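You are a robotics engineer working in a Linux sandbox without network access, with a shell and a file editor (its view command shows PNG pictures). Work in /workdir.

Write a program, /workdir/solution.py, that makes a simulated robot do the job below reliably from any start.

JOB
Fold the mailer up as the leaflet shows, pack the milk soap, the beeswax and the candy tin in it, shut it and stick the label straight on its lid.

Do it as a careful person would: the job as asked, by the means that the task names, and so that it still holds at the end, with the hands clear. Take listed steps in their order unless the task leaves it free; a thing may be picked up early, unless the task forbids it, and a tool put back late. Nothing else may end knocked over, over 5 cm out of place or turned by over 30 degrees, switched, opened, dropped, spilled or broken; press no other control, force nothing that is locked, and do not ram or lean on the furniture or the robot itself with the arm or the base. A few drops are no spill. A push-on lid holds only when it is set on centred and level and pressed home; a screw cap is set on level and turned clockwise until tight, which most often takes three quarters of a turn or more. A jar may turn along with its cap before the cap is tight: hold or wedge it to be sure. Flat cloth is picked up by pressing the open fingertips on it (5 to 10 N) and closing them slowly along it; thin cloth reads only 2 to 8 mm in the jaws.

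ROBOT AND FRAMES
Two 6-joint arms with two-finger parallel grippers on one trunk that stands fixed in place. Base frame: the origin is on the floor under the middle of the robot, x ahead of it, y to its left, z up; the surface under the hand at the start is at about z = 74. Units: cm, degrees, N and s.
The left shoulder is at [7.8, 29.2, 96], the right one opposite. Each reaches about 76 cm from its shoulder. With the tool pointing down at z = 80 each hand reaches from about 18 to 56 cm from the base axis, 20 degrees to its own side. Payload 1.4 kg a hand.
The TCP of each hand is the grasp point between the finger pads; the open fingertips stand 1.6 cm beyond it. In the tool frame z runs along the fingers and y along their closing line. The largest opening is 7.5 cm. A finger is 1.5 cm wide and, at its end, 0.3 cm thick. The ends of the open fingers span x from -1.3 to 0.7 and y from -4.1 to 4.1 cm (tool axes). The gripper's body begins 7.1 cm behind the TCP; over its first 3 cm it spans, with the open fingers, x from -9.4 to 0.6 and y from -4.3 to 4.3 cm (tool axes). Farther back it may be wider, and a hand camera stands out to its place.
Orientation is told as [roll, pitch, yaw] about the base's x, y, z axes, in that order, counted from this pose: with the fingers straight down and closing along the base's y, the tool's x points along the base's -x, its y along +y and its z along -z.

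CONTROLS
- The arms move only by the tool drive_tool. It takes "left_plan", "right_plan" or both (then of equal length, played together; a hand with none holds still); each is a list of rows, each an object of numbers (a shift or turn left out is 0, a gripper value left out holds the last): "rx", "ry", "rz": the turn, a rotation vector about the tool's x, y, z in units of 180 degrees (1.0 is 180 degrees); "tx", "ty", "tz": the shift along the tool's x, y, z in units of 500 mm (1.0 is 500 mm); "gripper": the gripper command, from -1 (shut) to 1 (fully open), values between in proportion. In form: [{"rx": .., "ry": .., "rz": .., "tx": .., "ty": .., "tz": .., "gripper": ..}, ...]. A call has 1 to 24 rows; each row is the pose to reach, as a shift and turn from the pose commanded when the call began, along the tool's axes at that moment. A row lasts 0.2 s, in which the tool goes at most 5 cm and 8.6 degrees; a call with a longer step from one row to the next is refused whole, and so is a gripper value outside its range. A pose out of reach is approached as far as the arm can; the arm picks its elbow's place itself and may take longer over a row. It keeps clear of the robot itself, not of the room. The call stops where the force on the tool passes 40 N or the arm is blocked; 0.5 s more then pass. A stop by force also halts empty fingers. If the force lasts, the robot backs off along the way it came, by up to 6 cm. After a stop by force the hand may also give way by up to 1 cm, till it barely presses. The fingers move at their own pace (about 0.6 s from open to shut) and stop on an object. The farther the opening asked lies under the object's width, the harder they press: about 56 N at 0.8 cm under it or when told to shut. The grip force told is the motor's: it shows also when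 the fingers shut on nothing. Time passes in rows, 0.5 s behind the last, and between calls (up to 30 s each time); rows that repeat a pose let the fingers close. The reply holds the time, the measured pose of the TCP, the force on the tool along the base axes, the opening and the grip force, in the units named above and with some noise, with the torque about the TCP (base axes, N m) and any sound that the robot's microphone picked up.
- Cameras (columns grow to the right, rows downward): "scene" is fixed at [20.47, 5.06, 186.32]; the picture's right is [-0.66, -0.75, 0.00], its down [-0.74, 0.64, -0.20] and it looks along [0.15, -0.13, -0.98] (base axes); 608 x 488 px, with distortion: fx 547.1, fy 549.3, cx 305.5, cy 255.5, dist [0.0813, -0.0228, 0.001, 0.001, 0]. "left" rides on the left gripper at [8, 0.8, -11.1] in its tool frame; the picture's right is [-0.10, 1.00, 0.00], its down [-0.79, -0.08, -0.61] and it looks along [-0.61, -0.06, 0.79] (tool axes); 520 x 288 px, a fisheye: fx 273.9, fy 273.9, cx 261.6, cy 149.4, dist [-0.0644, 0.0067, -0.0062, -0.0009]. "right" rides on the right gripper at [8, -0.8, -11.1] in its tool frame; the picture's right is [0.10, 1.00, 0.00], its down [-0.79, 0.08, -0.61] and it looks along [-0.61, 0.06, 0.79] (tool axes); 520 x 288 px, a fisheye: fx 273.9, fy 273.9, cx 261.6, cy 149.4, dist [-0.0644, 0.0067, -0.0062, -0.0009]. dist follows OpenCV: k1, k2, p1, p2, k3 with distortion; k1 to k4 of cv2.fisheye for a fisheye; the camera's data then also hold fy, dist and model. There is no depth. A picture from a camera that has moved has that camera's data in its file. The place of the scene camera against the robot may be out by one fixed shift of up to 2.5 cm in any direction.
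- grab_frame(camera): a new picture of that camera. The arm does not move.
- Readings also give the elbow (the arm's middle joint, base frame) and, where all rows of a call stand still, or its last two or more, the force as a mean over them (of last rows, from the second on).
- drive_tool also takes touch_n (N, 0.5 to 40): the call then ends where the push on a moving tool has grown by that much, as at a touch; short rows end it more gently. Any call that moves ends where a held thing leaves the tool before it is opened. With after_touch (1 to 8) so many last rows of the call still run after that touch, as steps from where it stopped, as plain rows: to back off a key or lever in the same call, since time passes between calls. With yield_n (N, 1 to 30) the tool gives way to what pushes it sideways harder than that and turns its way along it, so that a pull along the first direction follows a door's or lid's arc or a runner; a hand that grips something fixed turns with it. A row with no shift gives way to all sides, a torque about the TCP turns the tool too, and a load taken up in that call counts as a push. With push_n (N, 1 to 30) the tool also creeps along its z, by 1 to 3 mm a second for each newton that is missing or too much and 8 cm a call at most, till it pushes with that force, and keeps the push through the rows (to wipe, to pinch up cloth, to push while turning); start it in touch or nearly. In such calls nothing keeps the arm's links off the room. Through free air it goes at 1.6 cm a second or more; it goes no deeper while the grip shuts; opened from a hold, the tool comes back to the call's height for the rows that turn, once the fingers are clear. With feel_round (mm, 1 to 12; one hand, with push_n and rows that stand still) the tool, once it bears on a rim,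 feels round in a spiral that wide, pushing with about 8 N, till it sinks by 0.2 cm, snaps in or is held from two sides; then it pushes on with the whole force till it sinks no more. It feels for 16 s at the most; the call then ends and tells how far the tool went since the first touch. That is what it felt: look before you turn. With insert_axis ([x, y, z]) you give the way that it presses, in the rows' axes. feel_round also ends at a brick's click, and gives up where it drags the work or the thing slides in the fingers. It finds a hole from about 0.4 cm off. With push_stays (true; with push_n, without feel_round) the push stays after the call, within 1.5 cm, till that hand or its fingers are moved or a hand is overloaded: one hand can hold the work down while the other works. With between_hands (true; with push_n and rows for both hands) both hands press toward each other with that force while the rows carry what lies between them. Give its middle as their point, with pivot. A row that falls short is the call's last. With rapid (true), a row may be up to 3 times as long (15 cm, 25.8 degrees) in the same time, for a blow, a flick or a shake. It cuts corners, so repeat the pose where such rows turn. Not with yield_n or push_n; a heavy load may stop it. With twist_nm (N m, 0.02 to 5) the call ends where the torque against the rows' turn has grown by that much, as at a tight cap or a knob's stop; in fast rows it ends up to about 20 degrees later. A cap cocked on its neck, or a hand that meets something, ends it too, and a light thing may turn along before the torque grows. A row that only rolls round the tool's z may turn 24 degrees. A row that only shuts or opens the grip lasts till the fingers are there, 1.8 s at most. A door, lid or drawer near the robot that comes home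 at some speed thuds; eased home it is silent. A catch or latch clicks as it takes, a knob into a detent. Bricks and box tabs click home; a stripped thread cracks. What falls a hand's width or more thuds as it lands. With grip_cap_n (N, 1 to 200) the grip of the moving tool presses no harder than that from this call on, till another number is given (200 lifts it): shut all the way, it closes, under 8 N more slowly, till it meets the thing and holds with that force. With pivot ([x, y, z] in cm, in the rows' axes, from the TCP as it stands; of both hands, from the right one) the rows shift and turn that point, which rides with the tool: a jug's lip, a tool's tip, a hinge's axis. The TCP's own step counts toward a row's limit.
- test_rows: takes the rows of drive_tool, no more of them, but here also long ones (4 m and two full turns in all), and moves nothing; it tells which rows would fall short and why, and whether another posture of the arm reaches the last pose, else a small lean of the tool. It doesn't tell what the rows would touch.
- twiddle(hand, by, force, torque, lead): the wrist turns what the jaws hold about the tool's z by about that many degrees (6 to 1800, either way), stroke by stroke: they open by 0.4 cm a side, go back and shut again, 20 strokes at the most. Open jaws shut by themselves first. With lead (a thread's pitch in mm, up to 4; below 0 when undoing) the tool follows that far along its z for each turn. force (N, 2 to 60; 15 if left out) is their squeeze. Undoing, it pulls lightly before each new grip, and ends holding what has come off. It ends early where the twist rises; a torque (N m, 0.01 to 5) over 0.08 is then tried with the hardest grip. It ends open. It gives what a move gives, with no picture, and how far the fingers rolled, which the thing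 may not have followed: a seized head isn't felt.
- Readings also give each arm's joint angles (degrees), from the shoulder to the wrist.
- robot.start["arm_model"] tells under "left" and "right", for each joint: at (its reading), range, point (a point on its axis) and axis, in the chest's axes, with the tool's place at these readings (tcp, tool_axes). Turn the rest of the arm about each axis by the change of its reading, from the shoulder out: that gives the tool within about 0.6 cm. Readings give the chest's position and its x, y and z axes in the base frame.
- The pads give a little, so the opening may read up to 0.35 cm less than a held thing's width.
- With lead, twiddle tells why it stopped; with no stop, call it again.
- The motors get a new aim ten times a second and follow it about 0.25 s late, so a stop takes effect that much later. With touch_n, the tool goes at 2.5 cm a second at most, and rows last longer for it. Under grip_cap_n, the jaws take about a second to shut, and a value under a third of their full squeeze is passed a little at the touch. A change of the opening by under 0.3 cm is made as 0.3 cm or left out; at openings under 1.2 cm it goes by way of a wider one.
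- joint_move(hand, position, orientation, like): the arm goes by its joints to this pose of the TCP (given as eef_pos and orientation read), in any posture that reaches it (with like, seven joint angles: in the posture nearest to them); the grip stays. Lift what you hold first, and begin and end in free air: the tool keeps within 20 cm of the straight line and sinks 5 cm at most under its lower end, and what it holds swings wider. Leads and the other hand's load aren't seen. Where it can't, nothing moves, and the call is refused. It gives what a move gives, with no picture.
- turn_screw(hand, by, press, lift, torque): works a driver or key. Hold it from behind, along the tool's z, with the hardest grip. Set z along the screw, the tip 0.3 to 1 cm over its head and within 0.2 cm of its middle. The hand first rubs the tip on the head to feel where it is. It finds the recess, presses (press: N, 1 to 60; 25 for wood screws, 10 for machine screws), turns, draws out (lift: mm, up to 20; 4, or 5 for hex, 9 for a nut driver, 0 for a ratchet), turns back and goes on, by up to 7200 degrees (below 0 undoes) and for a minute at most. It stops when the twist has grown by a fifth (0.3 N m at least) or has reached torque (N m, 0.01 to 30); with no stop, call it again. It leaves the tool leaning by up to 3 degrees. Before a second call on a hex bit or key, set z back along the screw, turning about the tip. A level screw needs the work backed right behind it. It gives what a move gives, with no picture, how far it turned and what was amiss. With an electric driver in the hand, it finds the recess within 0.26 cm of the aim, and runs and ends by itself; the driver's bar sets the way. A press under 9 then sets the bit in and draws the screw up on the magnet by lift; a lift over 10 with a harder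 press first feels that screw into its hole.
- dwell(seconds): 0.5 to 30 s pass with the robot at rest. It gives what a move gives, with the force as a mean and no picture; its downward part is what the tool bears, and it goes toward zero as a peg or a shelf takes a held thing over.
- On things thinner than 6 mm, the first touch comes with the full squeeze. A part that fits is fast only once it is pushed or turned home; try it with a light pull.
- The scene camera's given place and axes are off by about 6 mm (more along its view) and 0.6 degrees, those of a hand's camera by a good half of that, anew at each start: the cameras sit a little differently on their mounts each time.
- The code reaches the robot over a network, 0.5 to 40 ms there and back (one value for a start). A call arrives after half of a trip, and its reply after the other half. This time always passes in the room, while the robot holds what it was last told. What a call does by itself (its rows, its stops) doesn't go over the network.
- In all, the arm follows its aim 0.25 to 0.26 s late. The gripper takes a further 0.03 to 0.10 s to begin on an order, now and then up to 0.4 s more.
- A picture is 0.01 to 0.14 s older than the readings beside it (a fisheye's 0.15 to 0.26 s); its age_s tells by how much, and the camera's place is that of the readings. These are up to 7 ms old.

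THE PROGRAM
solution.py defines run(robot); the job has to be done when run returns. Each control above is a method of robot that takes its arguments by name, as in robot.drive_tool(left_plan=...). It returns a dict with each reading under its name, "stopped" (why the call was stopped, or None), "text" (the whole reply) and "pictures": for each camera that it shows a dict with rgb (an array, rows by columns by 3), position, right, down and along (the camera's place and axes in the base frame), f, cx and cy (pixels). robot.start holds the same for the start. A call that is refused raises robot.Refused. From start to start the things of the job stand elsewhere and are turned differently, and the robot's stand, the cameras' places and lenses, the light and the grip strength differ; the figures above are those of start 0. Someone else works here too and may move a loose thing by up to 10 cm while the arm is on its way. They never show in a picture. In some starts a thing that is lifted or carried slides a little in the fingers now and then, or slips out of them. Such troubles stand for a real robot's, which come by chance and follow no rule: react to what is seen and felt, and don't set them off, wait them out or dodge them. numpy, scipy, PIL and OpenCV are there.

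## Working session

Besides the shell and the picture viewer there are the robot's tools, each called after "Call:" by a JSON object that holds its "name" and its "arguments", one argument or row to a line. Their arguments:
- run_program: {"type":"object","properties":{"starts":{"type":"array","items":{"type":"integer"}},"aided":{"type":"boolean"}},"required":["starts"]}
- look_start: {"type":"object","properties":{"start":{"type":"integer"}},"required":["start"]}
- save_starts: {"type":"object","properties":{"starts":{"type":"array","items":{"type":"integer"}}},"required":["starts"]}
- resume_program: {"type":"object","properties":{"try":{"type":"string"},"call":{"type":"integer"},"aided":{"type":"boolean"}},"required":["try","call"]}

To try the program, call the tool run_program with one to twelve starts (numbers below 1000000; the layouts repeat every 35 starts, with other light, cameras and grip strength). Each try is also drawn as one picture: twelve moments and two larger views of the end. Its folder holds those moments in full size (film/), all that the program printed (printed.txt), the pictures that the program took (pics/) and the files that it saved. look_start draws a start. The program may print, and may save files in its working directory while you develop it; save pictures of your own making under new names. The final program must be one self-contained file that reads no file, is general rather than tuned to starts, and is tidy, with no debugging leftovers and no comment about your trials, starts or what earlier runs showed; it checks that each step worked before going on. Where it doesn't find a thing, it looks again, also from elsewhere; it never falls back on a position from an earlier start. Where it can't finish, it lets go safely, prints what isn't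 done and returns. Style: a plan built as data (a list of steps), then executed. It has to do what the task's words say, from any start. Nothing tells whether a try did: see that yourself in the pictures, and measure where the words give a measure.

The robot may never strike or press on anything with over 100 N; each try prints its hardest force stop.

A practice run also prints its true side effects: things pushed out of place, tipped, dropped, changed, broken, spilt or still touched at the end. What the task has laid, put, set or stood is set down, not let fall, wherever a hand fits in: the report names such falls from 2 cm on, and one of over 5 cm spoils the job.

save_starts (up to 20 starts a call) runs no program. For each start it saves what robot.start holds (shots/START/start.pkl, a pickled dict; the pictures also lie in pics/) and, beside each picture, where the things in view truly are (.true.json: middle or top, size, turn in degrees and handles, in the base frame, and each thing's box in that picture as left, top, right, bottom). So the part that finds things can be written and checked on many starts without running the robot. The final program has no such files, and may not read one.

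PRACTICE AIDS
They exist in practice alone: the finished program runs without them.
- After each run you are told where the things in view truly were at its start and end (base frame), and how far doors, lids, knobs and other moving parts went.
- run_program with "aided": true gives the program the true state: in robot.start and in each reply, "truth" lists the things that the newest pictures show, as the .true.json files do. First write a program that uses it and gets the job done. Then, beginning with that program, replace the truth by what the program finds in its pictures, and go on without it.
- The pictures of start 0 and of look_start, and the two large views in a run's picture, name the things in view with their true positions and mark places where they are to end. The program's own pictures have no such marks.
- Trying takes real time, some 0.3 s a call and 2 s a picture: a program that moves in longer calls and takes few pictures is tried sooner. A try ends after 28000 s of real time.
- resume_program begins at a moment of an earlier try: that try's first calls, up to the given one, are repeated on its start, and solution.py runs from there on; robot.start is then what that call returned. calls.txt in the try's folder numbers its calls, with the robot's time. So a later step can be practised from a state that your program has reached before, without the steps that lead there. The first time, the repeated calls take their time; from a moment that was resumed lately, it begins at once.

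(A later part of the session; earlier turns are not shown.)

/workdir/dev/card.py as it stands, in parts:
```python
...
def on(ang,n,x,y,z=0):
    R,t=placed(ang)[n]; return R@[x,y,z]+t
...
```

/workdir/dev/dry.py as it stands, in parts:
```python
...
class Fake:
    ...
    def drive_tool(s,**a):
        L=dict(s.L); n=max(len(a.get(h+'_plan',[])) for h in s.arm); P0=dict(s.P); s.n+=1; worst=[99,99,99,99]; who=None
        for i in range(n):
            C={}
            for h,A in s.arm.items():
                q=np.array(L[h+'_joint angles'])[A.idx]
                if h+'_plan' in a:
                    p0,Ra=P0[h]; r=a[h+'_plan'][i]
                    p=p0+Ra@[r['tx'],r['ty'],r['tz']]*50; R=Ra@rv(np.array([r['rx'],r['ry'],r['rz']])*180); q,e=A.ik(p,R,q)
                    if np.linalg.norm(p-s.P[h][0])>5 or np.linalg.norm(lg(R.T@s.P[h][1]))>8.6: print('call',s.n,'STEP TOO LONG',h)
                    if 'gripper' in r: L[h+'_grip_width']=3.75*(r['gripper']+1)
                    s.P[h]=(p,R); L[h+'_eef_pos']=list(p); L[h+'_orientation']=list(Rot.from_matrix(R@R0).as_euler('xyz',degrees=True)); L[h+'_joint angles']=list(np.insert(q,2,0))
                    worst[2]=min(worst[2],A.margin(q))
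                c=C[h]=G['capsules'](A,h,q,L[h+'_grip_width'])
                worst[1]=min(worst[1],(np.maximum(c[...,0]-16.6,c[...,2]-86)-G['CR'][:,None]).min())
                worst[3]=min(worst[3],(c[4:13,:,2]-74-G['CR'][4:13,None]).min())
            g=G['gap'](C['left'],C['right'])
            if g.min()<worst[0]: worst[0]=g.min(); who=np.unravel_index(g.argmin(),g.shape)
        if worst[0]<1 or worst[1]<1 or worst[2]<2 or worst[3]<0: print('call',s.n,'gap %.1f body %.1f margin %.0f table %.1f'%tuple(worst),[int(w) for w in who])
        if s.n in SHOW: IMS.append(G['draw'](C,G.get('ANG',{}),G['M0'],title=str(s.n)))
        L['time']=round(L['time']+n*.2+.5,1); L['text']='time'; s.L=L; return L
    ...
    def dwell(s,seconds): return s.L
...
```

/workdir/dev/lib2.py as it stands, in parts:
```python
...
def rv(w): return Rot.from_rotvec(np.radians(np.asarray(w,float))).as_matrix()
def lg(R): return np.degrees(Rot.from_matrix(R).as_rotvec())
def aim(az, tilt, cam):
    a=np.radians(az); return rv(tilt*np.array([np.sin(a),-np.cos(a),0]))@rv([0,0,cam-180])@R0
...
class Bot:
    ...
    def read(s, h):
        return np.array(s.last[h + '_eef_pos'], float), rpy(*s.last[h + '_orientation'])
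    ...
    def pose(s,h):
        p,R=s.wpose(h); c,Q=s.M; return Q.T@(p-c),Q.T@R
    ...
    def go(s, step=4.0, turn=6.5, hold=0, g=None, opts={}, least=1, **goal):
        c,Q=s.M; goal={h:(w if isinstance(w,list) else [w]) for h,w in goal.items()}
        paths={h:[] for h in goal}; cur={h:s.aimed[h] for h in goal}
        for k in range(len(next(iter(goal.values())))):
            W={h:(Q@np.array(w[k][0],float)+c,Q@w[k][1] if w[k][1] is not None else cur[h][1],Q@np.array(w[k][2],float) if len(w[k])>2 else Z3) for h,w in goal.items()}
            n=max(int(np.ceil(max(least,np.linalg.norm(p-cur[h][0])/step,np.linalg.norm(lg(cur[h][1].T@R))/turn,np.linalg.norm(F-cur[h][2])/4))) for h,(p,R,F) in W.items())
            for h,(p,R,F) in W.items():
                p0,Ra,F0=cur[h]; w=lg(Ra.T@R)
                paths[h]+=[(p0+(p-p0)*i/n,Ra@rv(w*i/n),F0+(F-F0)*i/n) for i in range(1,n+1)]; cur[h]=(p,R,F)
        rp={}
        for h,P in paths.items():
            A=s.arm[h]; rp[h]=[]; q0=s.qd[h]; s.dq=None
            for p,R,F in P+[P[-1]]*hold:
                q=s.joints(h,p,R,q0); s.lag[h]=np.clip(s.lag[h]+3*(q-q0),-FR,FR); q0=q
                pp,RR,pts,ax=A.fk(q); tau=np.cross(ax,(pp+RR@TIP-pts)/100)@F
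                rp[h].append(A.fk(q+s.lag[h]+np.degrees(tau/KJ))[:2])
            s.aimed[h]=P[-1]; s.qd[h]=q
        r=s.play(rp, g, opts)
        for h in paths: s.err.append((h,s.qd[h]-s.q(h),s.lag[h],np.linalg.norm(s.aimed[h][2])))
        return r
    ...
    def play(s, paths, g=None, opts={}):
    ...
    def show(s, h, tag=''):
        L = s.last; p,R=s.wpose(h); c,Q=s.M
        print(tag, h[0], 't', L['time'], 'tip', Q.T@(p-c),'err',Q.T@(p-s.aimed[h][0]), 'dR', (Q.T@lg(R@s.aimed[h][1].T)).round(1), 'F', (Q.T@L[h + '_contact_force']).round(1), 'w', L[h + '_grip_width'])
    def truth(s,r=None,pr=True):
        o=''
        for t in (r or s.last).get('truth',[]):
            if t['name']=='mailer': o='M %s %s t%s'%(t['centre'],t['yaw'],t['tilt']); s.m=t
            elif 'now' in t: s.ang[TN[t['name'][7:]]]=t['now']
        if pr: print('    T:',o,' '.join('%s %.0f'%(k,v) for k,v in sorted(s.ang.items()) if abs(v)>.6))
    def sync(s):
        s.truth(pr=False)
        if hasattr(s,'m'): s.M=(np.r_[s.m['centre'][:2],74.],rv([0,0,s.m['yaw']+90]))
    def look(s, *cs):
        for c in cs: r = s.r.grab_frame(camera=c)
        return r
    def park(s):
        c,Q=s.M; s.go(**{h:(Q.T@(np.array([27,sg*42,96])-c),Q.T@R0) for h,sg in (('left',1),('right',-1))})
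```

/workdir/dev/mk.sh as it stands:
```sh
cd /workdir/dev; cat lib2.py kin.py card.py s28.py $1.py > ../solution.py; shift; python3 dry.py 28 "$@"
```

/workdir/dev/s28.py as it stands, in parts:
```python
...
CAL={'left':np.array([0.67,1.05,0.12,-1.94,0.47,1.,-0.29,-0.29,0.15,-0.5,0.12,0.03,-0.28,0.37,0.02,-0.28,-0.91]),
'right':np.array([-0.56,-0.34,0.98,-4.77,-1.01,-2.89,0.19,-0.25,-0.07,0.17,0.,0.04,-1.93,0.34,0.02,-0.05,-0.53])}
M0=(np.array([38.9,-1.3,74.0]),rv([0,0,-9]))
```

```bash
cd /workdir; cat runs/018_start28/printed.txt | head -40
```

```text
 r t 14.7 tip [-9.65 -6.07  0.96] err [ 0.47 -0.07 -0.43] dR [ 0.2 -0.6  0.1] F [-6.1 -1.4 -2.6] w 3.84
    T: M [39.1, -1.3, 74.1] -98.0 t0 front 6
 r t 16.0 tip [-7.92 -5.9   3.06] err [1.69 0.1  0.07] dR [ 0.3 -3.7 -0.2] F [-0.6 -0.2 -2.2] w 3.81
    T: M [39.1, -1.3, 74.1] -98.0 t0 
 r t 17.3 tip [-8.03 -6.02  4.39] err [ 0.68 -0.02 -0.02] dR [ 0.1 -1.8  0.1] F [-0.   0.2 -1.4] w 3.81
    T: M [39.1, -1.3, 74.1] -98.0 t0 
 r t 18.9 tip [-6.98 -6.17  4.05] err [-0.06 -0.17 -0.01] dR [-0.   0.4  0. ] F [-1.7 -1.   0.7] w 3.81
    T: M [39.1, -1.3, 74.1] -98.0 t0 
    T: M [39.1, -1.3, 74.1] -98.0 t0 
 r t 22.1 tip [-5.47 -6.03  3.9 ] err [-0.05 -0.03 -0.16] dR [-0.1  0.   0. ] F [-0.1 -0.7  0.2] w 3.81
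    T: M [39.1, -1.3, 74.1] -98.0 t0 
    T: M [39.1, -1.3, 74.1] -98.0 t0 
 r t 25.6 tip [-3.41 -6.18  4.01] err [ 0.11 -0.18 -0.06] dR [ 0.   0.2 -0.1] F [-1.8 -2.   0.7] w 3.81
    T: M [39.1, -1.3, 74.1] -98.0 t0 
    T: M [39.1, -1.3, 74.1] -98.0 t0 
-- fold 90
 r t 33.2 tip [-6.95 -5.98  3.75] err [ 0.07  0.02 -0.15] dR [ 0.1  0.  -0.1] F [ 0.6  0.8 -0.9] w 0.0
 r t 35.5 tip [-5.74 -6.07  4.09] err [-0.09 -0.07 -0.05] dR [-0.2  0.3 -0.1] F [-1.1 -1.5  0.8] w 0.0
    T: M [39.1, -1.3, 74.1] -98.0 t0 
    T: M [39.1, -1.3, 74.1] -98.0 t0 
    T: M [39.1, -1.3, 74.1] -98.0 t0 
-- fold 105
 r t 41.5 tip [-7.17 -6.03  3.78] err [-0.15 -0.03 -0.12] dR [-0.1  0.  -0.1] F [ 0.9  0.2 -0.6] w 0.0
 r t 43.9 tip [-4.78 -6.16  3.92] err [-0.16 -0.16 -0.09] dR [-0.1  0.3  0.1] F [-1.2 -2.2  1.2] w 0.0
    T: M [39.1, -1.3, 74.1] -98.0 t0 
    T: M [39.1, -1.3, 74.1] -98.0 t0 
    T: M [39.1, -1.3, 74.1] -98.0 t0 
-- fold 120
 r t 50.4 tip [-7.2  -6.01  3.77] err [-0.18 -0.01 -0.13] dR [0.  0.1 0.2] F [ 0.8  0.3 -0.7] w 0.0
UNREACHABLE right 0.814942260331306 [ 32.96  66.87  51.96  83.23  70.17 -52.23]
UNREACHABLE right 0.8149422603313111 [ 32.96  66.87  51.96  83.23  70.17 -52.23]
UNREACHABLE right 0.8149422603313532 [ 32.96  66.87  51.96  83.23  70.17 -52.23]
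 r t 54.1 tip [-3.06 -5.59  3.42] err [ 0.59  0.41 -0.18] dR [ 1.5 -1.7 -0.2] F [-1.5 -1.3  0.5] w 0.0
    T: M [39.1, -1.3, 74.1] -98.0 t0 
UNREACHABLE right 0.8149422603313072 [ 32.96  66.87  51.96  83.23  70.17 -52.23]
    T: M [39.1, -1.3, 74.1] -98.0 t0 
    T: M [39.1, -1.3, 74.1] -98.0 t0 
-- fold 140
 r t 61.2 tip [-7.11 -6.13  3.83] err [-0.09 -0.13 -0.07] dR [ 0.1 -0.2 -0. ] F [ 0.2  0.5 -0.4] w 0.0
UNREACHABLE right 0.8149422603313221 [ 32.96  66.87  51.96  83.23  70.17 -52.23]
```

```bash
cd /workdir/dev; cat > e8.py <<'E'
def run(robot):
    b=Bot(robot,CAL,M0); b.park(); b.look('scene')
    RL=aim(-90,38,90); RR=aim(0,8,-90); y=-3; yh=6
    b.go(left=([1,yh,12],RL),right=([-14,y-8,12],RR),g={'left':1,'right':0})
    b.go(left=([1,yh,1],RL)); b.go(step=.4,left=[([1,yh,.28],RL),([1,yh,.28],RL,[-3,0,-25])])
    def P(x,z,F=Z3,R=None):
        R=RR if R is None else R
        off=R@[0,1.9,0]; off*=np.sign(off[0]); return (np.array([x,y,z])+off,R,F)
    b.go(right=P(-13.1,3)); b.go(step=.6,right=P(-13.1,0))
    b.go(step=0.5,right=[P(-12.1,0,[0,0,-2]),P(-12.1,0,[10,0,-2])])
    def arc(a,f=10,T=1.5):
        c,s=np.cos(np.radians(a)),np.sin(np.radians(a)); return P(-5.65-6.45*c,6.45*s,[f*c+T*s,0,-f*s+T*c])
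    for a in (10,20,30,40,50,60):
        b.go(step=.3,right=arc(a)); b.show('right'); b.truth()
    b.go(right=arc(60,0)); b.truth(); b.go(right=P(-10,8)); b.truth(); b.look('right')
    y=-6
    b.go(right=[P(-14,8),P(-14,1.5)]); 
    for x,z in ((-8.8,3.8),(-7.3,3.8),(-5.4,3.8),(-4,3.8)):
        b.go(step=0.7,right=P(x,z),hold=2); b.show('right'); b.truth()
        b.go(step=1.5,right=P(x-2.5,z),hold=2); b.truth()
    b.last=robot.dwell(seconds=20); b.truth()
    b.look('right','scene')
E
sh mk.sh e8 | grep -v 'table -0'
```

```text
dry ok, unreachable rows 0 time 38.4 calls 24
```

```bash
cd /workdir/dev; sed -i 's/worst\[3\]<0:/worst[3]<-2:/' dry.py; sh mk.sh e8
```

```text
call 7 gap -0.7 body 6.7 margin 51 table -0.5 [11, 10]
call 8 gap -0.3 body 10.6 margin 55 table -0.5 [11, 10]
call 9 gap 0.4 body 10.8 margin 53 table -0.5 [11, 10]
call 10 gap 0.8 body 11.0 margin 52 table -0.5 [11, 10]
dry ok, unreachable rows 0 time 38.4 calls 24
```

```bash
cd /workdir/dev; sed -i 's/y=-3; yh=6/y=-4.5; yh=6.3/' e8.py; sh mk.sh e8
```

```text
call 7 gap 0.7 body 6.6 margin 53 table -0.5 [11, 10]
dry ok, unreachable rows 0 time 38.2 calls 24
```

Call:
{"name": "run_program", "arguments": {
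  "starts": [28],
  "aided": true
}}

```text
start 28: the program ran to its end; ended at 60 s after 29 calls; force stops 0; side effects: order box is still touched; picture: runs/019_start28/film.png
truly, at the start (base frame, cm): mailer middle [38.9, -1.3, 74.1], turned -99.0 degrees; milk soap middle [42.3, 24.6, 75.0], turned -20.0 degrees; mailer inside top [39.3, -1.3, 74.3], turned -99.0 degrees; beeswax middle [56.7, 21.8, 74.8], turned -180.0 degrees; candy tin middle [59.3, 37.0, 74.9], turned -98.0 degrees; label middle [55.8, -31.3, 81.5], turned -74.0 degrees; mailer right inner wall middle [35.9, -20.8, 74.1], turned to 0.0 degrees (shut 90.0, open 0.0); mailer right wall top middle [36.5, -17.3, 74.1], turned to 0.0 degrees (shut 90.0, open 0.0); mailer right outer wall middle [37.0, -13.7, 74.1], turned to -0.0 degrees (shut 90.0, open 0.0); label feeder middle [59.4, -30.2, 77.7], turned -74.0 degrees; mailer right front ear middle [28.5, -11.3, 74.1], turned to -0.0 degrees (shut 90.0, open 0.0); mailer right back ear middle [45.8, -14.0, 74.1], turned to 0.0 degrees (shut 90.0, open 0.0)
truly, at the end (base frame, cm): mailer middle [39.4, -1.4, 74.1], turned -96.0 degrees; milk soap middle [42.3, 24.6, 75.0], turned -20.0 degrees; mailer inside top [39.8, -1.5, 74.3], turned -96.0 degrees; beeswax middle [56.7, 21.8, 74.8], turned -180.0 degrees; candy tin middle [59.3, 37.0, 74.9], turned -98.0 degrees; label middle [55.8, -31.3, 81.5], turned -74.0 degrees; mailer left outer wall middle [40.7, 11.1, 74.1], turned to 0.0 degrees (shut 90.0, open 0.0); mailer right front ear middle [29.4, -11.9, 74.2], turned to 0.0 degrees (shut 90.0, open 0.0); mailer front wall middle [30.6, -0.5, 74.2], turned to 0.0 degrees (shut 90.0, open 0.0);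 mailer left wall top middle [41.1, 14.6, 74.2], turned to -0.0 degrees (shut 90.0, open 0.0); mailer left back ear middle [49.3, 9.1, 74.2], turned to 0.0 degrees (shut 90.0, open 0.0); mailer right outer wall middle [38.0, -14.0, 74.1], turned to -0.0 degrees (shut 90.0, open 0.0); mailer left front ear middle [31.9, 10.9, 74.1], turned to 0.0 degrees (shut 90.0, open 0.0); mailer back wall middle [48.3, -2.4, 74.1], turned to 0.0 degrees (shut 90.0, open 0.0); mailer left inner wall middle [41.5, 18.2, 74.2], turned to -0.0 degrees (shut 90.0, open 0.0); mailer right wall top middle [37.7, -17.5, 74.1], turned to 0.0 degrees (shut 90.0, open 0.0)
truly, parts that move: mailer right inner wall turns from 90 (shut) to 0 (open) degrees: 0 at the start, 0 to 0 on the way, 0 at the end; mailer right wall top turns from 90 (shut) to 0 (open) degrees: 0 at the start, 0 to 0 on the way, 0 at the end; mailer right outer wall turns from 90 (shut) to 0 (open) degrees: -0 at the start, -0 to -0 on the way, -0 at the end; mailer right front ear turns from 90 (shut) to 0 (open) degrees: -0 at the start, -0 to -0 on the way, 0 at the end; mailer right back ear turns from 90 (shut) to 0 (open) degrees: 0 at the start, 0 to 0 on the way, 0 at the end; mailer left inner wall turns from 90 (shut) to 0 (open) degrees: 0 at the start, 0 to 0 on the way, -0 at the end; mailer left front ear turns from 90 (shut) to 0 (open) degrees: -0 at the start, -0 to -0 on the way, 0 at the end; mailer left wall top turns from 90 (shut) to 0 (open) degrees: 0 at the start, 0 to 0 on the way, -0 at the end
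 r t 14.5 tip [-9.26 -4.85  0.97] err [ 0.86 -0.35 -0.41] dR [-0.7 -1.6  0.4] F [-6.6 -0.9 -2.9] w 3.86
    T: M [39.4, -1.4, 74.1] -96.0 t0 front 6
 r t 15.9 tip [-7.35 -4.84  2.25] err [ 2.48 -0.34 -0.22] dR [-1.1 -5.2  1.9] F [-4.5 -0.7 -4.9] w 3.75
    T: M [39.4, -1.4, 74.1] -96.0 t0 
 r t 17.2 tip [-7.31 -4.98  2.44] err [ 2.05 -0.48 -1.05] dR [-1.8 -4.7  2.6] F [-4.6  0.3 -6.4] w 3.75
    T: M [39.4, -1.4, 74.1] -96.0 t0 
 r t 18.5 tip [-7.48 -5.19  2.9 ] err [ 1.23 -0.69 -1.51] dR [-2.4 -2.5  3.4] F [-5.5 -1.6 -6.8] w 3.75
    T: M [39.4, -1.4, 74.1] -96.0 t0 
 r t 19.8 tip [-7.71 -5.28  3.12] err [ 0.21 -0.78 -2.09] dR [-2.5 -0.5  3.8] F [-6.9  0.7 -6. ] w 3.75
    T: M [39.4, -1.4, 74.1] -96.0 t0 
 r t 21.1 tip [-8.   -5.39  3.39] err [-1.   -0.89 -2.46] dR [-2.6  2.1  4.2] F [-7.2 -0.8 -5.6] w 3.75
    T: M [39.4, -1.4, 74.1] -96.0 t0 
    T: M [39.4, -1.4, 74.1] -96.0 t0 
    T: M [39.4, -1.4, 74.1] -96.0 t0 
 r t 27.1 tip [-7.06 -6.29  3.97] err [-0.14 -0.29 -0.09] dR [-0.4  0.4 -0. ] F [-0.3 -1.8  0.1] w 3.81
    T: M [39.4, -1.4, 74.1] -96.0 t0 
    T: M [39.4, -1.4, 74.1] -96.0 t0 
 r t 30.6 tip [-5.63 -6.28  3.95] err [-0.21 -0.28 -0.11] dR [-0.5  0.4 -0. ] F [-0.9 -2.   0. ] w 3.81
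    T: M [39.4, -1.4, 74.1] -96.0 t0 
    T: M [39.4, -1.4, 74.1] -96.0 t0 
 r t 34.2 tip [-3.8  -6.25  4.08] err [-0.29 -0.25  0.01] dR [-0.6  0.8  0.2] F [-1.6 -1.9  0.7] w 3.81
    T: M [39.4, -1.4, 74.1] -96.0 t0 
    T: M [39.4, -1.4, 74.1] -96.0 t0 
 r t 37.7 tip [-2.53 -6.41  3.97] err [-0.41 -0.41 -0.1 ] dR [-0.7  0.9  0.1] F [-2.2 -2.6  0.1] w 3.81
    T: M [39.4, -1.4, 74.1] -96.0 t0 
    T: M [39.4, -1.4, 74.1] -96.0 t0 
    T: M [39.4, -1.4, 74.1] -96.0 t0
```

```bash
cd /workdir/dev; cat > e11.py <<'E'
def run(robot):
    b=Bot(robot,CAL,M0); b.park(); b.look('scene')
    RL=aim(-90,38,90); y=-6; yh=6.5
    def ori(t,roll,yaw): return rv([0,0,-yaw])@rv([0,-t,0])@rv([roll,0,0])@aim(0,0,-90)
    def P(x,z,R,F=Z3,u=-.7):
        sg=np.sign(R[0,1]); return (np.array([x,y,z])-R@[u,-sg*1.9,0],R,F)
    R1,R2,R3=ori(8,0,12),ori(8,22,12),ori(30,25,0)
    b.go(left=([1,yh,12],RL),right=([-14,y-8,12],R1),g={'left':1,'right':0})
    b.go(left=([1,yh,1],RL)); b.go(step=.4,left=[([1,yh,.28],RL),([1,yh,.28],RL,[-3,0,-27])])
    b.go(right=P(-13.1,3,R1)); b.go(step=.6,right=P(-13.1,0,R1))
    b.go(step=0.5,right=[P(-12.1,0,R1,[0,0,-3]),P(-12.1,0,R1,[8,0,-3])]); b.show('right')
    b.go(step=.2,turn=4,right=[P(-12.1,.1,R1,[8,0,1]),P(-12.1,.8,R2,[8,0,2])]); b.show('right'); b.truth()
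    b.go(turn=4,right=P(-12.1,.85,R3,[7,0,2])); b.show('right'); b.truth()
    def arc(a,f=4,T=2,d=0):
        c,s=np.cos(np.radians(a)),np.sin(np.radians(a)); return P(-5.65-6.45*c+d*.5,6.45*s-d*.87,R3,[f*c+T*s,0,-f*s+T*c])
    for a,d in ((15,0),(25,.3),(35,.8),(50,1.5)):
        b.go(step=.4,right=arc(a,2,2,d)); b.show('right'); b.truth()
    if b.ang['front']<10 and b.last['truth']: return
    b.look('right')
    b.go(right=P(-12,1.5,R3)); b.truth()
    for x,z in ((-7.3,3.8),(-5.8,3.8),(-4.5,3.8),(-3.3,3.5)):
        b.go(step=0.7,right=P(x,z,R3),hold=2); b.show('right'); b.truth()
        b.go(step=1.5,right=P(x-3,z-1,R3),hold=2); b.truth()
    b.last=robot.dwell(seconds=20); b.truth()
    b.look('right','scene')
E
sh mk.sh e11 8 10
```

```text
call 14 STEP TOO LONG right
dry ok, unreachable rows 0 time 37.4 calls 22
```

View /workdir/dev/v.jpg

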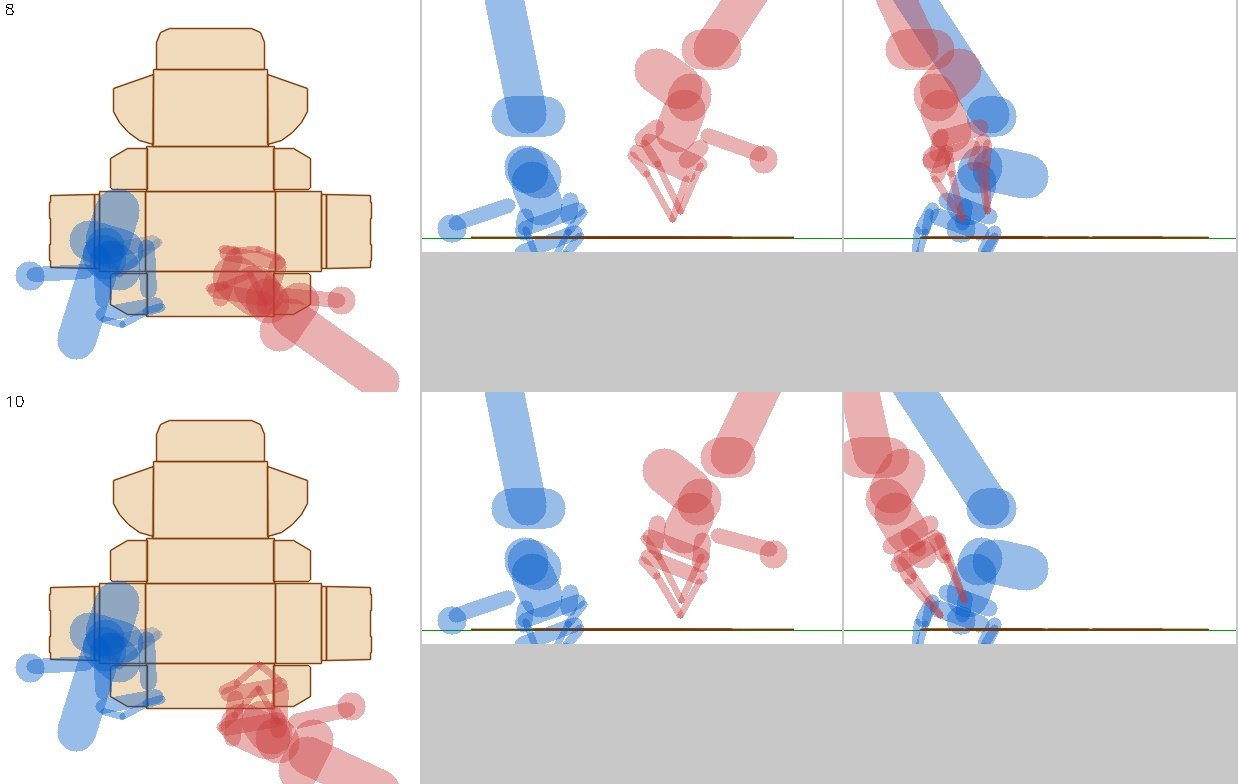

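```bash
cd /workdir/dev; python3 - <<'E'
s=open('lib2.py').read()
s=s.replace("        r=s.play(rp, g, opts)\n","""        fine={h:[] for h in rp}; prev={h:s.cmd[h] for h in rp}
        for k in range(len(next(iter(rp.values())))):
            n=max(int(np.ceil(max(1,np.linalg.norm(P[k][0]-prev[h][0])/4.8,np.linalg.norm(lg(prev[h][1].T@P[k][1]))/8.3))) for h,P in rp.items())
            for h,P in rp.items():
                (p0,Ra),(p,R)=prev[h],P[k]; fine[h]+=[(p0+(p-p0)*i/n,Ra@rv(lg(Ra.T@R)*i/n)) for i in range(1,n+1)]; prev[h]=P[k]
        r=s.play(fine, g, opts)
""")
open('lib2.py','w').write(s)
E
sh mk.sh e11
```

```text
dry ok, unreachable rows 0 time 37.6 calls 22
```

Call:
{"name": "run_program", "arguments": {
  "starts": [28],
  "aided": true
}}

```text
start 28: the program ran to its end; ended at 22 s after 14 calls; force stops 0; side effects: order box is still touched; picture: runs/020_start28/film.png
truly, at the start (base frame, cm): mailer middle [38.9, -1.3, 74.1], turned -99.0 degrees; milk soap middle [42.3, 24.6, 75.0], turned -20.0 degrees; mailer inside top [39.3, -1.3, 74.3], turned -99.0 degrees; beeswax middle [56.7, 21.8, 74.8], turned -180.0 degrees; candy tin middle [59.3, 37.0, 74.9], turned -98.0 degrees; label middle [55.8, -31.3, 81.5], turned -74.0 degrees; mailer right inner wall middle [35.9, -20.8, 74.1], turned to 0.0 degrees (shut 90.0, open 0.0); mailer right wall top middle [36.5, -17.3, 74.1], turned to 0.0 degrees (shut 90.0, open 0.0); mailer right outer wall middle [37.0, -13.7, 74.1], turned to -0.0 degrees (shut 90.0, open 0.0); label feeder middle [59.4, -30.2, 77.7], turned -74.0 degrees; mailer right front ear middle [28.5, -11.3, 74.1], turned to -0.0 degrees (shut 90.0, open 0.0); mailer right back ear middle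 [45.8, -14.0, 74.1], turned to 0.0 degrees (shut 90.0, open 0.0)
truly, at the end (base frame, cm): mailer middle [39.2, -1.4, 74.1], turned -97.0 degrees; milk soap middle [42.3, 24.6, 75.0], turned -20.0 degrees; mailer inside top [39.6, -1.5, 74.3], turned -97.0 degrees; beeswax middle [56.7, 21.8, 74.8], turned -180.0 degrees; candy tin middle [59.3, 37.0, 74.9], turned -98.0 degrees; label middle [55.8, -31.3, 81.5], turned -74.0 degrees; mailer left outer wall middle [40.7, 11.1, 74.1], turned to 0.0 degrees (shut 90.0, open 0.0); mailer right front ear middle [29.1, -11.8, 74.2], turned to 0.0 degrees (shut 90.0, open 0.0); mailer left wall top middle [41.2, 14.7, 74.2], turned to -0.0 degrees (shut 90.0, open 0.0); mailer left back ear middle [49.3, 8.9, 74.1], turned to 0.0 degrees (shut 90.0, open 0.0); mailer front wall middle [30.4, -0.3, 74.2], turned to 0.4 degrees (shut 90.0, open 0.0); mailer left front ear middle [31.9, 11.1, 74.2], turned to 0.0 degrees (shut 90.0, open 0.0); mailer right outer wall middle [37.6, -13.9, 74.2], turned to 0.0 degrees (shut 90.0, open 0.0); mailer back wall middle [48.0, -2.5, 74.1], turned to 0.0 degrees (shut 90.0, open 0.0); mailer left inner wall middle [41.6, 18.2, 74.2], turned to -0.0 degrees (shut 90.0, open 0.0); mailer right wall top middle [37.2, -17.5, 74.2], turned to 0.0 degrees (shut 90.0, open 0.0)
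truly, parts that move: mailer right inner wall turns from 90 (shut) to 0 (open) degrees: 0 at the start, 0 to 0 on the way, 0 at the end; mailer right wall top turns from 90 (shut) to 0 (open) degrees: 0 at the start, 0 to 0 on the way, 0 at the end; mailer right outer wall turns from 90 (shut) to 0 (open) degrees: -0 at the start, -0 to -0 on the way, 0 at the end; mailer right front ear turns from 90 (shut) to 0 (open) degrees: -0 at the start, -0 to -0 on the way, 0 at the end; mailer right back ear turns from 90 (shut) to 0 (open) degrees: 0 at the start, 0 to 0 on the way, 0 at the end; mailer left inner wall turns from 90 (shut) to 0 (open) degrees: 0 at the start, 0 to 0 on the way, -0 at the end; mailer left front ear turns from 90 (shut) to 0 (open) degrees: -0 at the start, -0 to -0 on the way, 0 at the end; mailer left wall top turns from 90 (shut) to 0 (open) degrees: 0 at the start, 0 to 0 on the way, -0 at the end
 r t 12.9 tip [-10.05  -6.98   0.18] err [ 0.35  0.1  -0.08] dR [ 0.1 -0.7  0.6] F [-6.9  0.1  0.3] w 3.86
 r t 14.8 tip [-5.23 -5.27  3.33] err [5.13 1.76 2.53] dR [  3.5 -10.9  -2.7] F [ 1.2  2.2 -0.9] w 3.81
    T: M [39.2, -1.4, 74.1] -97.0 t0 
 r t 16.7 tip [-6.97 -5.84  4.04] err [3.33 0.79 2.5 ] dR [ 3.  -8.1 -3.8] F [ 0.6  0.6 -0.5] w 3.81
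    T: M [39.2, -1.4, 74.1] -97.0 t0 
 r t 17.8 tip [-8.33 -5.97  3.76] err [1.75 0.67 1.39] dR [ 1.9 -3.8 -1.4] F [-0.6  1.  -3.8] w 3.81
    T: M [39.2, -1.4, 74.1] -97.0 t0 
 r t 18.9 tip [-8.18 -6.28  4.31] err [1.37 0.36 1.15] dR [ 1.5 -3.3 -1.2] F [-0.3  0.4 -1. ] w 3.81
    T: M [39.2, -1.4, 74.1] -97.0 t0 
 r t 20.1 tip [-7.31 -6.23  4.8 ] err [1.43 0.41 1.1 ] dR [ 1.1 -3.3 -1.5] F [ 0.6  1.4 -1. ] w 3.81
    T: M [39.2, -1.4, 74.1] -97.0 t0 
 r t 21.6 tip [-6.01 -6.42  5.1 ] err [1.24 0.22 0.77] dR [ 0.8 -2.7 -1.3] F [-0.8 -0.3 -1.2] w 3.81
    T: M [39.2, -1.4, 74.1] -97.0 t0
```

```bash
cd /workdir/dev; cat > e12.py <<'E'
def run(robot):
    b=Bot(robot,CAL,M0); b.park(); b.look('scene')
    RL=aim(-90,38,90); y=-6; yh=6.5
    def P(x,z,R,F=Z3,u=0):
        sg=np.sign(R[0,1]); return (np.array([x,y,z])-R@[u,-sg*2.8,0],R,F)
    b.go(left=([1,yh,12],RL),right=([-14,y-8,12],aim(0,8,-90)),g={'left':1,'right':.5})
    b.go(left=([1,yh,1],RL)); b.go(step=.4,left=[([1,yh,.28],RL),([1,yh,.28],RL,[-3,0,-27])])
    for t,C in ((4,7),(14,7),(9,4)):
        b.sync(); R=aim(0,t,-90); print('--',t,C)
        b.go(right=P(-13.1,3,R)); b.go(step=.6,right=P(-13.1,0,R))
        b.go(step=0.5,right=[P(-12.1,0,R,[0,0,-4]),P(-12.1,0,R,[C,0,-4])])
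        for z,fz in [(0,-4),(0,0)]+[(z,1.5) for z in np.arange(0,2.6,.25)]:
            a=z/6.45; b.go(step=.2,right=P(-5.65-6.45*np.cos(a),z,R,[C,0,fz-C*a])); b.truth(pr=False)
            p,Q=b.pose('right'); c=p+Q@[0,-np.sign(Q[0,1])*2.8,0]; F=b.M[1].T@b.last['right_contact_force']; an=b.ang['front']
            print('x %.2f z %.2f ang %.1f edge %.2f slip %.2f F %.1f %.1f'%(c[0],c[2],an,6.45*np.sin(np.radians(an)),c[2]-6.45*np.sin(np.radians(an)),F[0],F[2]))
            if c[0]>-10.8 and b.last['truth']: break
        b.go(right=P(-13,3,R))
E
sh mk.sh e12
```

```text
dry ok, unreachable rows 0 time 55.7 calls 55
```

Call:
{"name": "run_program", "arguments": {
  "starts": [28],
  "aided": true
}}

```text
start 28: the program ran to its end; ended at 46 s after 44 calls; force stops 0; side effects: order box is still touched; picture: runs/021_start28/film.png
truly, at the start (base frame, cm): mailer middle [38.9, -1.3, 74.1], turned -99.0 degrees; milk soap middle [42.3, 24.6, 75.0], turned -20.0 degrees; mailer inside top [39.3, -1.3, 74.3], turned -99.0 degrees; beeswax middle [56.7, 21.8, 74.8], turned -180.0 degrees; candy tin middle [59.3, 37.0, 74.9], turned -98.0 degrees; label middle [55.8, -31.3, 81.5], turned -74.0 degrees; mailer right inner wall middle [35.9, -20.8, 74.1], turned to 0.0 degrees (shut 90.0, open 0.0); mailer right wall top middle [36.5, -17.3, 74.1], turned to 0.0 degrees (shut 90.0, open 0.0); mailer right outer wall middle [37.0, -13.7, 74.1], turned to -0.0 degrees (shut 90.0, open 0.0); label feeder middle [59.4, -30.2, 77.7], turned -74.0 degrees; mailer right front ear middle [28.5, -11.3, 74.1], turned to -0.0 degrees (shut 90.0, open 0.0); mailer right back ear middle [45.8, -14.0, 74.1], turned to 0.0 degrees (shut 90.0,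 open 0.0)
truly, at the end (base frame, cm): mailer middle [39.2, -1.4, 74.1], turned -97.0 degrees; milk soap middle [42.3, 24.6, 75.0], turned -20.0 degrees; mailer inside top [39.6, -1.4, 74.3], turned -97.0 degrees; beeswax middle [56.7, 21.8, 74.8], turned -180.0 degrees; candy tin middle [59.3, 37.0, 74.9], turned -98.0 degrees; label middle [55.8, -31.3, 81.5], turned -74.0 degrees; mailer left outer wall middle [40.8, 11.1, 74.2], turned to 0.0 degrees (shut 90.0, open 0.0); mailer right front ear middle [29.0, -11.7, 74.2], turned to 0.0 degrees (shut 90.0, open 0.0); mailer front wall middle [30.4, -0.3, 74.2], turned to 0.2 degrees (shut 90.0, open 0.0); mailer left wall top middle [41.2, 14.7, 74.2], turned to -0.0 degrees (shut 90.0, open 0.0); mailer left back ear middle [49.3, 8.9, 74.2], turned to 0.0 degrees (shut 90.0, open 0.0); mailer left front ear middle [31.9, 11.1, 74.2], turned to 0.0 degrees (shut 90.0, open 0.0); mailer back wall middle [48.0, -2.5, 74.1], turned to 0.0 degrees (shut 90.0, open 0.0); mailer left inner wall middle [41.7, 18.2, 74.2], turned to -0.0 degrees (shut 90.0, open 0.0); mailer right outer wall middle [37.6, -13.9, 74.2], turned to 0.0 degrees (shut 90.0, open 0.0); mailer right wall top middle [37.1, -17.4, 74.2], turned to -0.0 degrees (shut 90.0, open 0.0)
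truly, parts that move: mailer right inner wall turns from 90 (shut) to 0 (open) degrees: 0 at the start, 0 to 0 on the way, 0 at the end; mailer right wall top turns from 90 (shut) to 0 (open) degrees: 0 at the start, 0 to 0 on the way, -0 at the end; mailer right outer wall turns from 90 (shut) to 0 (open) degrees: -0 at the start, -0 to -0 on the way, 0 at the end; mailer right front ear turns from 90 (shut) to 0 (open) degrees: -0 at the start, -0 to -0 on the way, 0 at the end; mailer right back ear turns from 90 (shut) to 0 (open) degrees: 0 at the start, 0 to 0 on the way, 0 at the end; mailer left inner wall turns from 90 (shut) to 0 (open) degrees: 0 at the start, 0 to 0 on the way, -0 at the end; mailer left front ear turns from 90 (shut) to 0 (open) degrees: -0 at the start, -0 to -0 on the way, 0 at the end; mailer left wall top turns from 90 (shut) to 0 (open) degrees: 0 at the start, 0 to 0 on the way, -0 at the end
-- 4 7
x -11.87 z -0.12 ang -0.0 edge -0.00 slip -0.12 F -8.1 2.9
x -11.84 z -0.10 ang 0.0 edge 0.00 slip -0.10 F -6.5 -0.5
x -11.81 z -0.04 ang 0.7 edge 0.08 slip -0.12 F -6.5 0.0
x -11.78 z 0.24 ang 3.0 edge 0.34 slip -0.10 F -5.5 -2.3
x -11.76 z 0.42 ang 4.5 edge 0.51 slip -0.09 F -5.3 -3.4
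x -11.73 z 0.60 ang 6.4 edge 0.72 slip -0.12 F -5.0 -1.8
x -11.70 z 0.70 ang 7.1 edge 0.80 slip -0.09 F -5.7 -2.7
x -11.66 z 0.92 ang 9.1 edge 1.02 slip -0.10 F -5.7 -3.3
x -11.66 z 0.98 ang 9.4 edge 1.05 slip -0.07 F -5.2 -2.5
x -11.60 z 1.03 ang 9.6 edge 1.08 slip -0.04 F -5.3 -2.1
x -8.76 z 1.81 ang 0.0 edge 0.00 slip 1.81 F -1.3 -1.8
-- 14 7
x -11.77 z -0.07 ang -0.0 edge -0.00 slip -0.07 F -6.3 4.4
x -11.72 z -0.06 ang 0.0 edge 0.00 slip -0.06 F -6.9 0.7
x -11.71 z -0.04 ang 0.0 edge 0.00 slip -0.04 F -6.5 -0.6
x -11.71 z 0.34 ang 3.3 edge 0.37 slip -0.04 F -5.3 -3.1
x -11.69 z 0.41 ang 3.9 edge 0.44 slip -0.03 F -5.8 -3.2
x -11.66 z 0.57 ang 5.4 edge 0.61 slip -0.04 F -5.9 -3.0
x -11.65 z 0.75 ang 6.9 edge 0.77 slip -0.03 F -5.4 -3.0
x -11.36 z 1.08 ang -0.0 edge -0.00 slip 1.08 F -0.9 -1.9
x -9.07 z 1.87 ang -0.0 edge -0.00 slip 1.87 F -0.3 -3.0
-- 9 4
x -12.08 z -0.12 ang -0.0 edge -0.00 slip -0.12 F -4.3 4.0
x -12.06 z -0.10 ang 0.0 edge 0.00 slip -0.10 F -4.5 0.9
x -12.05 z -0.09 ang 0.1 edge 0.01 slip -0.10 F -4.7 -0.1
x -12.04 z 0.06 ang 0.9 edge 0.10 slip -0.04 F -3.5 -2.2
x -12.03 z 0.30 ang 3.2 edge 0.36 slip -0.06 F -3.3 -3.1
x -12.00 z 0.66 ang 6.4 edge 0.72 slip -0.06 F -3.3 -1.9
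x -10.47 z 1.25 ang 0.2 edge 0.02 slip 1.23 F -0.2 -2.0
```

```bash
cd /workdir/dev; cat > e13.py <<'E'
def run(robot):
    b=Bot(robot,CAL,M0); b.park(); b.look('scene')
    RL=aim(-90,30,90); R=aim(90,5,180)
    def P(y,z,R,F=Z3):
        sg=np.sign(R[1,1]); return (np.array([0,y,z])-R@[0,-sg*1.9,0],R,F)
    b.go(left=([0,0,12],RL),right=P(-25,10,R),g={'left':1,'right':0})
    b.go(left=([0,0,1],RL)); b.go(step=.4,left=[([0,0,.28],RL),([0,0,.28],RL,[0,-2,-22])])
    b.go(right=P(-24,3,R)); b.go(step=.6,right=P(-24,0,R)); C=6
    b.go(step=0.5,right=[P(-22.8,0,R,[0,0,-3]),P(-22.8,0,R,[0,C,-3])])
    for a in (0,3,6,10,14,18,22,26,30,35,40,45,50,60):
        c,s=np.cos(np.radians(a)),np.sin(np.radians(a)); L=13.47-a*.012
        b.go(step=.3,right=P(-9.33-L*c,L*s,R,[0,C*c+s,-C*s+c])); b.truth(pr=False)
        p,Q=b.pose('right'); e=p+Q@[0,-np.sign(Q[1,1])*1.9,0]; F=b.M[1].T@b.last['right_contact_force']
        print(a,'tip',e[1:],'edge',on(b.ang,'inR',0,-22.8,-.14)[1:],[b.ang[k] for k in('outR','topR','inR')],'F',F[1:])
        if a>5 and b.last['truth'] and np.linalg.norm(e-on(b.ang,'inR',0,-22.8))>1.5: break
    b.go(right=P(-26,10,R)); b.truth(); b.last=robot.dwell(seconds=10); b.truth()
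E
sh mk.sh e13
```

```text
dry ok, unreachable rows 0 time 31.2 calls 22
```

Call:
{"name": "run_program", "arguments": {
  "starts": [28],
  "aided": true
}}

```text
start 28: the program ran to its end; ended at 33 s after 18 calls; force stops 0; side effects: order box is still touched; picture: runs/022_start28/film.png
truly, at the start (base frame, cm): mailer middle [38.9, -1.3, 74.1], turned -99.0 degrees; milk soap middle [42.3, 24.6, 75.0], turned -20.0 degrees; mailer inside top [39.3, -1.3, 74.3], turned -99.0 degrees; beeswax middle [56.7, 21.8, 74.8], turned -180.0 degrees; candy tin middle [59.3, 37.0, 74.9], turned -98.0 degrees; label middle [55.8, -31.3, 81.5], turned -74.0 degrees; mailer right inner wall middle [35.9, -20.8, 74.1], turned to 0.0 degrees (shut 90.0, open 0.0); mailer right wall top middle [36.5, -17.3, 74.1], turned to 0.0 degrees (shut 90.0, open 0.0); mailer right outer wall middle [37.0, -13.7, 74.1], turned to -0.0 degrees (shut 90.0, open 0.0); label feeder middle [59.4, -30.2, 77.7], turned -74.0 degrees; mailer right front ear middle [28.5, -11.3, 74.1], turned to -0.0 degrees (shut 90.0, open 0.0); mailer right back ear middle [45.8, -14.0, 74.1], turned to 0.0 degrees (shut 90.0, open 0.0)
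truly, at the end (base frame, cm): mailer middle [38.9, -1.3, 74.1], turned -99.0 degrees; milk soap middle [42.3, 24.6, 75.0], turned -20.0 degrees; mailer inside top [39.3, -1.3, 74.3], turned -99.0 degrees; beeswax middle [56.7, 21.8, 74.8], turned -180.0 degrees; candy tin middle [59.3, 37.0, 74.9], turned -98.0 degrees; label middle [55.8, -31.3, 81.5], turned -74.0 degrees; mailer front wall middle [30.1, 0.0, 74.1], turned to 0.0 degrees (shut 90.0, open 0.0); mailer back wall middle [47.7, -2.6, 74.1], turned to 0.0 degrees (shut 90.0, open 0.0); mailer left outer wall middle [40.8, 11.2, 74.1], turned to 0.0 degrees (shut 90.0, open 0.0); mailer right inner wall middle [36.0, -20.8, 74.3], turned to -1.3 degrees (shut 90.0, open 0.0); mailer left front ear middle [32.0, 11.4, 74.1], turned to 0.0 degrees (shut 90.0, open 0.0); mailer right outer wall middle [37.0, -13.7, 74.2], turned to 0.8 degrees (shut 90.0, open 0.0); mailer right wall top middle [36.5, -17.3, 74.2], turned to 0.6 degrees (shut 90.0, open 0.0); mailer left back ear middle [49.3, 8.8, 74.1], turned to 0.0 degrees (shut 90.0, open 0.0); mailer right front ear middle [28.5, -11.3, 74.1], turned to 0.0 degrees (shut 90.0, open 0.0); mailer left wall top middle [41.3, 14.7, 74.2], turned to -0.0 degrees (shut 90.0, open 0.0)
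truly, parts that move: mailer right inner wall turns from 90 (shut) to 0 (open) degrees: 0 at the start, -1.3 to 14.8 on the way, -1.3 at the end; mailer right wall top turns from 90 (shut) to 0 (open) degrees: 0 at the start, 0 to 15.6 on the way, 0.6 at the end; mailer right outer wall turns from 90 (shut) to 0 (open) degrees: -0 at the start, -0 to 6.8 on the way, 0.8 at the end; mailer right front ear turns from 90 (shut) to 0 (open) degrees: -0 at the start, -0 to -0 on the way, 0 at the end; mailer right back ear turns from 90 (shut) to 0 (open) degrees: 0 at the start, 0 to 0 on the way, 0 at the end; mailer left inner wall turns from 90 (shut) to 0 (open) degrees: 0 at the start, 0 to 0 on the way, 0 at the end; mailer left front ear turns from 90 (shut) to 0 (open) degrees: -0 at the start, -0 to -0 on the way, 0 at the end; mailer left wall top turns from 90 (shut) to 0 (open) degrees: 0 at the start, 0 to 0 on the way, -0 at the end
0 tip [-22.43   0.04] edge [-22.8    0.09] [0.4, -0.0, -0.0] F [-5.33 -0.6 ]
3 tip [-22.42   0.73] edge [-22.78   0.83] [2.4, 1.3, 1.0] F [-6.25 -1.3 ]
6 tip [-22.37   1.32] edge [-22.73   1.41] [3.1, 3.1, 2.8] F [-4.35 -1.  ]
10 tip [-22.21   2.26] edge [-22.56   2.35] [4.2, 6.1, 5.8] F [-4.81 -0.9 ]
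14 tip [-21.91   3.23] edge [-22.27   3.31] [5.1, 9.6, 9.2] F [-5.54 -0.4 ]
18 tip [-21.56   3.95] edge [-21.94   4.03] [5.5, 12.6, 12.3] F [-4.98  0.2 ]
22 tip [-21.12   4.76] edge [-21.51   4.86] [6.8, 15.6, 14.8] F [-5.15  0.8 ]
26 tip [-18.51   5.64] edge [-22.8    0.12] [0.8, 0.6, -1.3] F [ 0.19 -0.6 ]
    T: M [38.9, -1.3, 74.1] -99.0 t0 inR -1 outR 1
    T: M [38.9, -1.3, 74.1] -99.0 t0 inR -1 outR 1
```

```bash
cd /workdir/dev
cat > e14.py <<'E'
def run(robot):
    b=Bot(robot,CAL,M0); b.park(); b.look('scene')
    RL=aim(-90,30,90)
    # push along +y; tool x (camera) toward -x; corner A = slanted side (+x)
    def ori(t,roll,yaw): return rv([0,0,yaw])@rv([t,0,0])@rv([0,-roll,0])@aim(0,0,180)
    def P(y,z,R,F=Z3,u=-.7):
        sg=np.sign(R[1,1]); return (np.array([.7,y,z])-R@[u,-sg*1.9,0],R,F)
    def rep(tag):
        b.truth(pr=False); p,Q=b.pose('right'); sg=-np.sign(Q[1,1])*1.9; F=b.M[1].T@b.last['right_contact_force']
        print(tag,'A',(p+Q@[-.7,sg,0])[1:],'B',(p+Q@[.7,sg,0])[1:],'edge',on(b.ang,'inR',0,-22.8,-.14)[1:],[b.ang[k] for k in('outR','topR','inR')],'F',F[1:])
        return b.ang['topR']<1.5 and b.last['truth']
    R=ori(5,0,0)
    b.go(left=([0,0,12],RL),right=P(-25,10,R),g={'left':1,'right':0})
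    b.go(left=([0,0,1],RL)); b.go(step=.4,left=[([0,0,.28],RL),([0,0,.28],RL,[0,-2,-22])])
    b.go(right=P(-24,3,R)); b.go(step=.6,right=P(-24,0,R)); C=5
    b.go(step=0.5,right=[P(-22.5,0,R,[0,0,-3]),P(-22.5,0,R,[0,C,-3])])
    F=[0,C,.3]
    b.go(step=.3,right=[P(-22.5,0,R,F),P(-22.4,1.6,R,F)]); rep('up')
    for o in ((5,0,10),(5,15,10),(5,35,10),(15,35,10),(30,35,10),(30,35,0),(30,35,-10)):
        R=ori(*o); b.go(turn=4,right=P(-22.4,1.6,R,F))
        if rep(o): return
    R=ori(40,25,0)
    for y,z in ((-22,2),(-21,3),(-19.5,4),(-18,5),(-16,5.5),(-14,6)):
        b.go(step=.5,right=P(y,z,R,[0,2,0])); rep((y,z))
    b.look('right')
    b.go(right=P(-26,5,R)); b.truth(); b.last=robot.dwell(seconds=10); b.truth()
E
sh mk.sh e14 10
```

```text
dry ok, unreachable rows 0 time 32.0 calls 22
```

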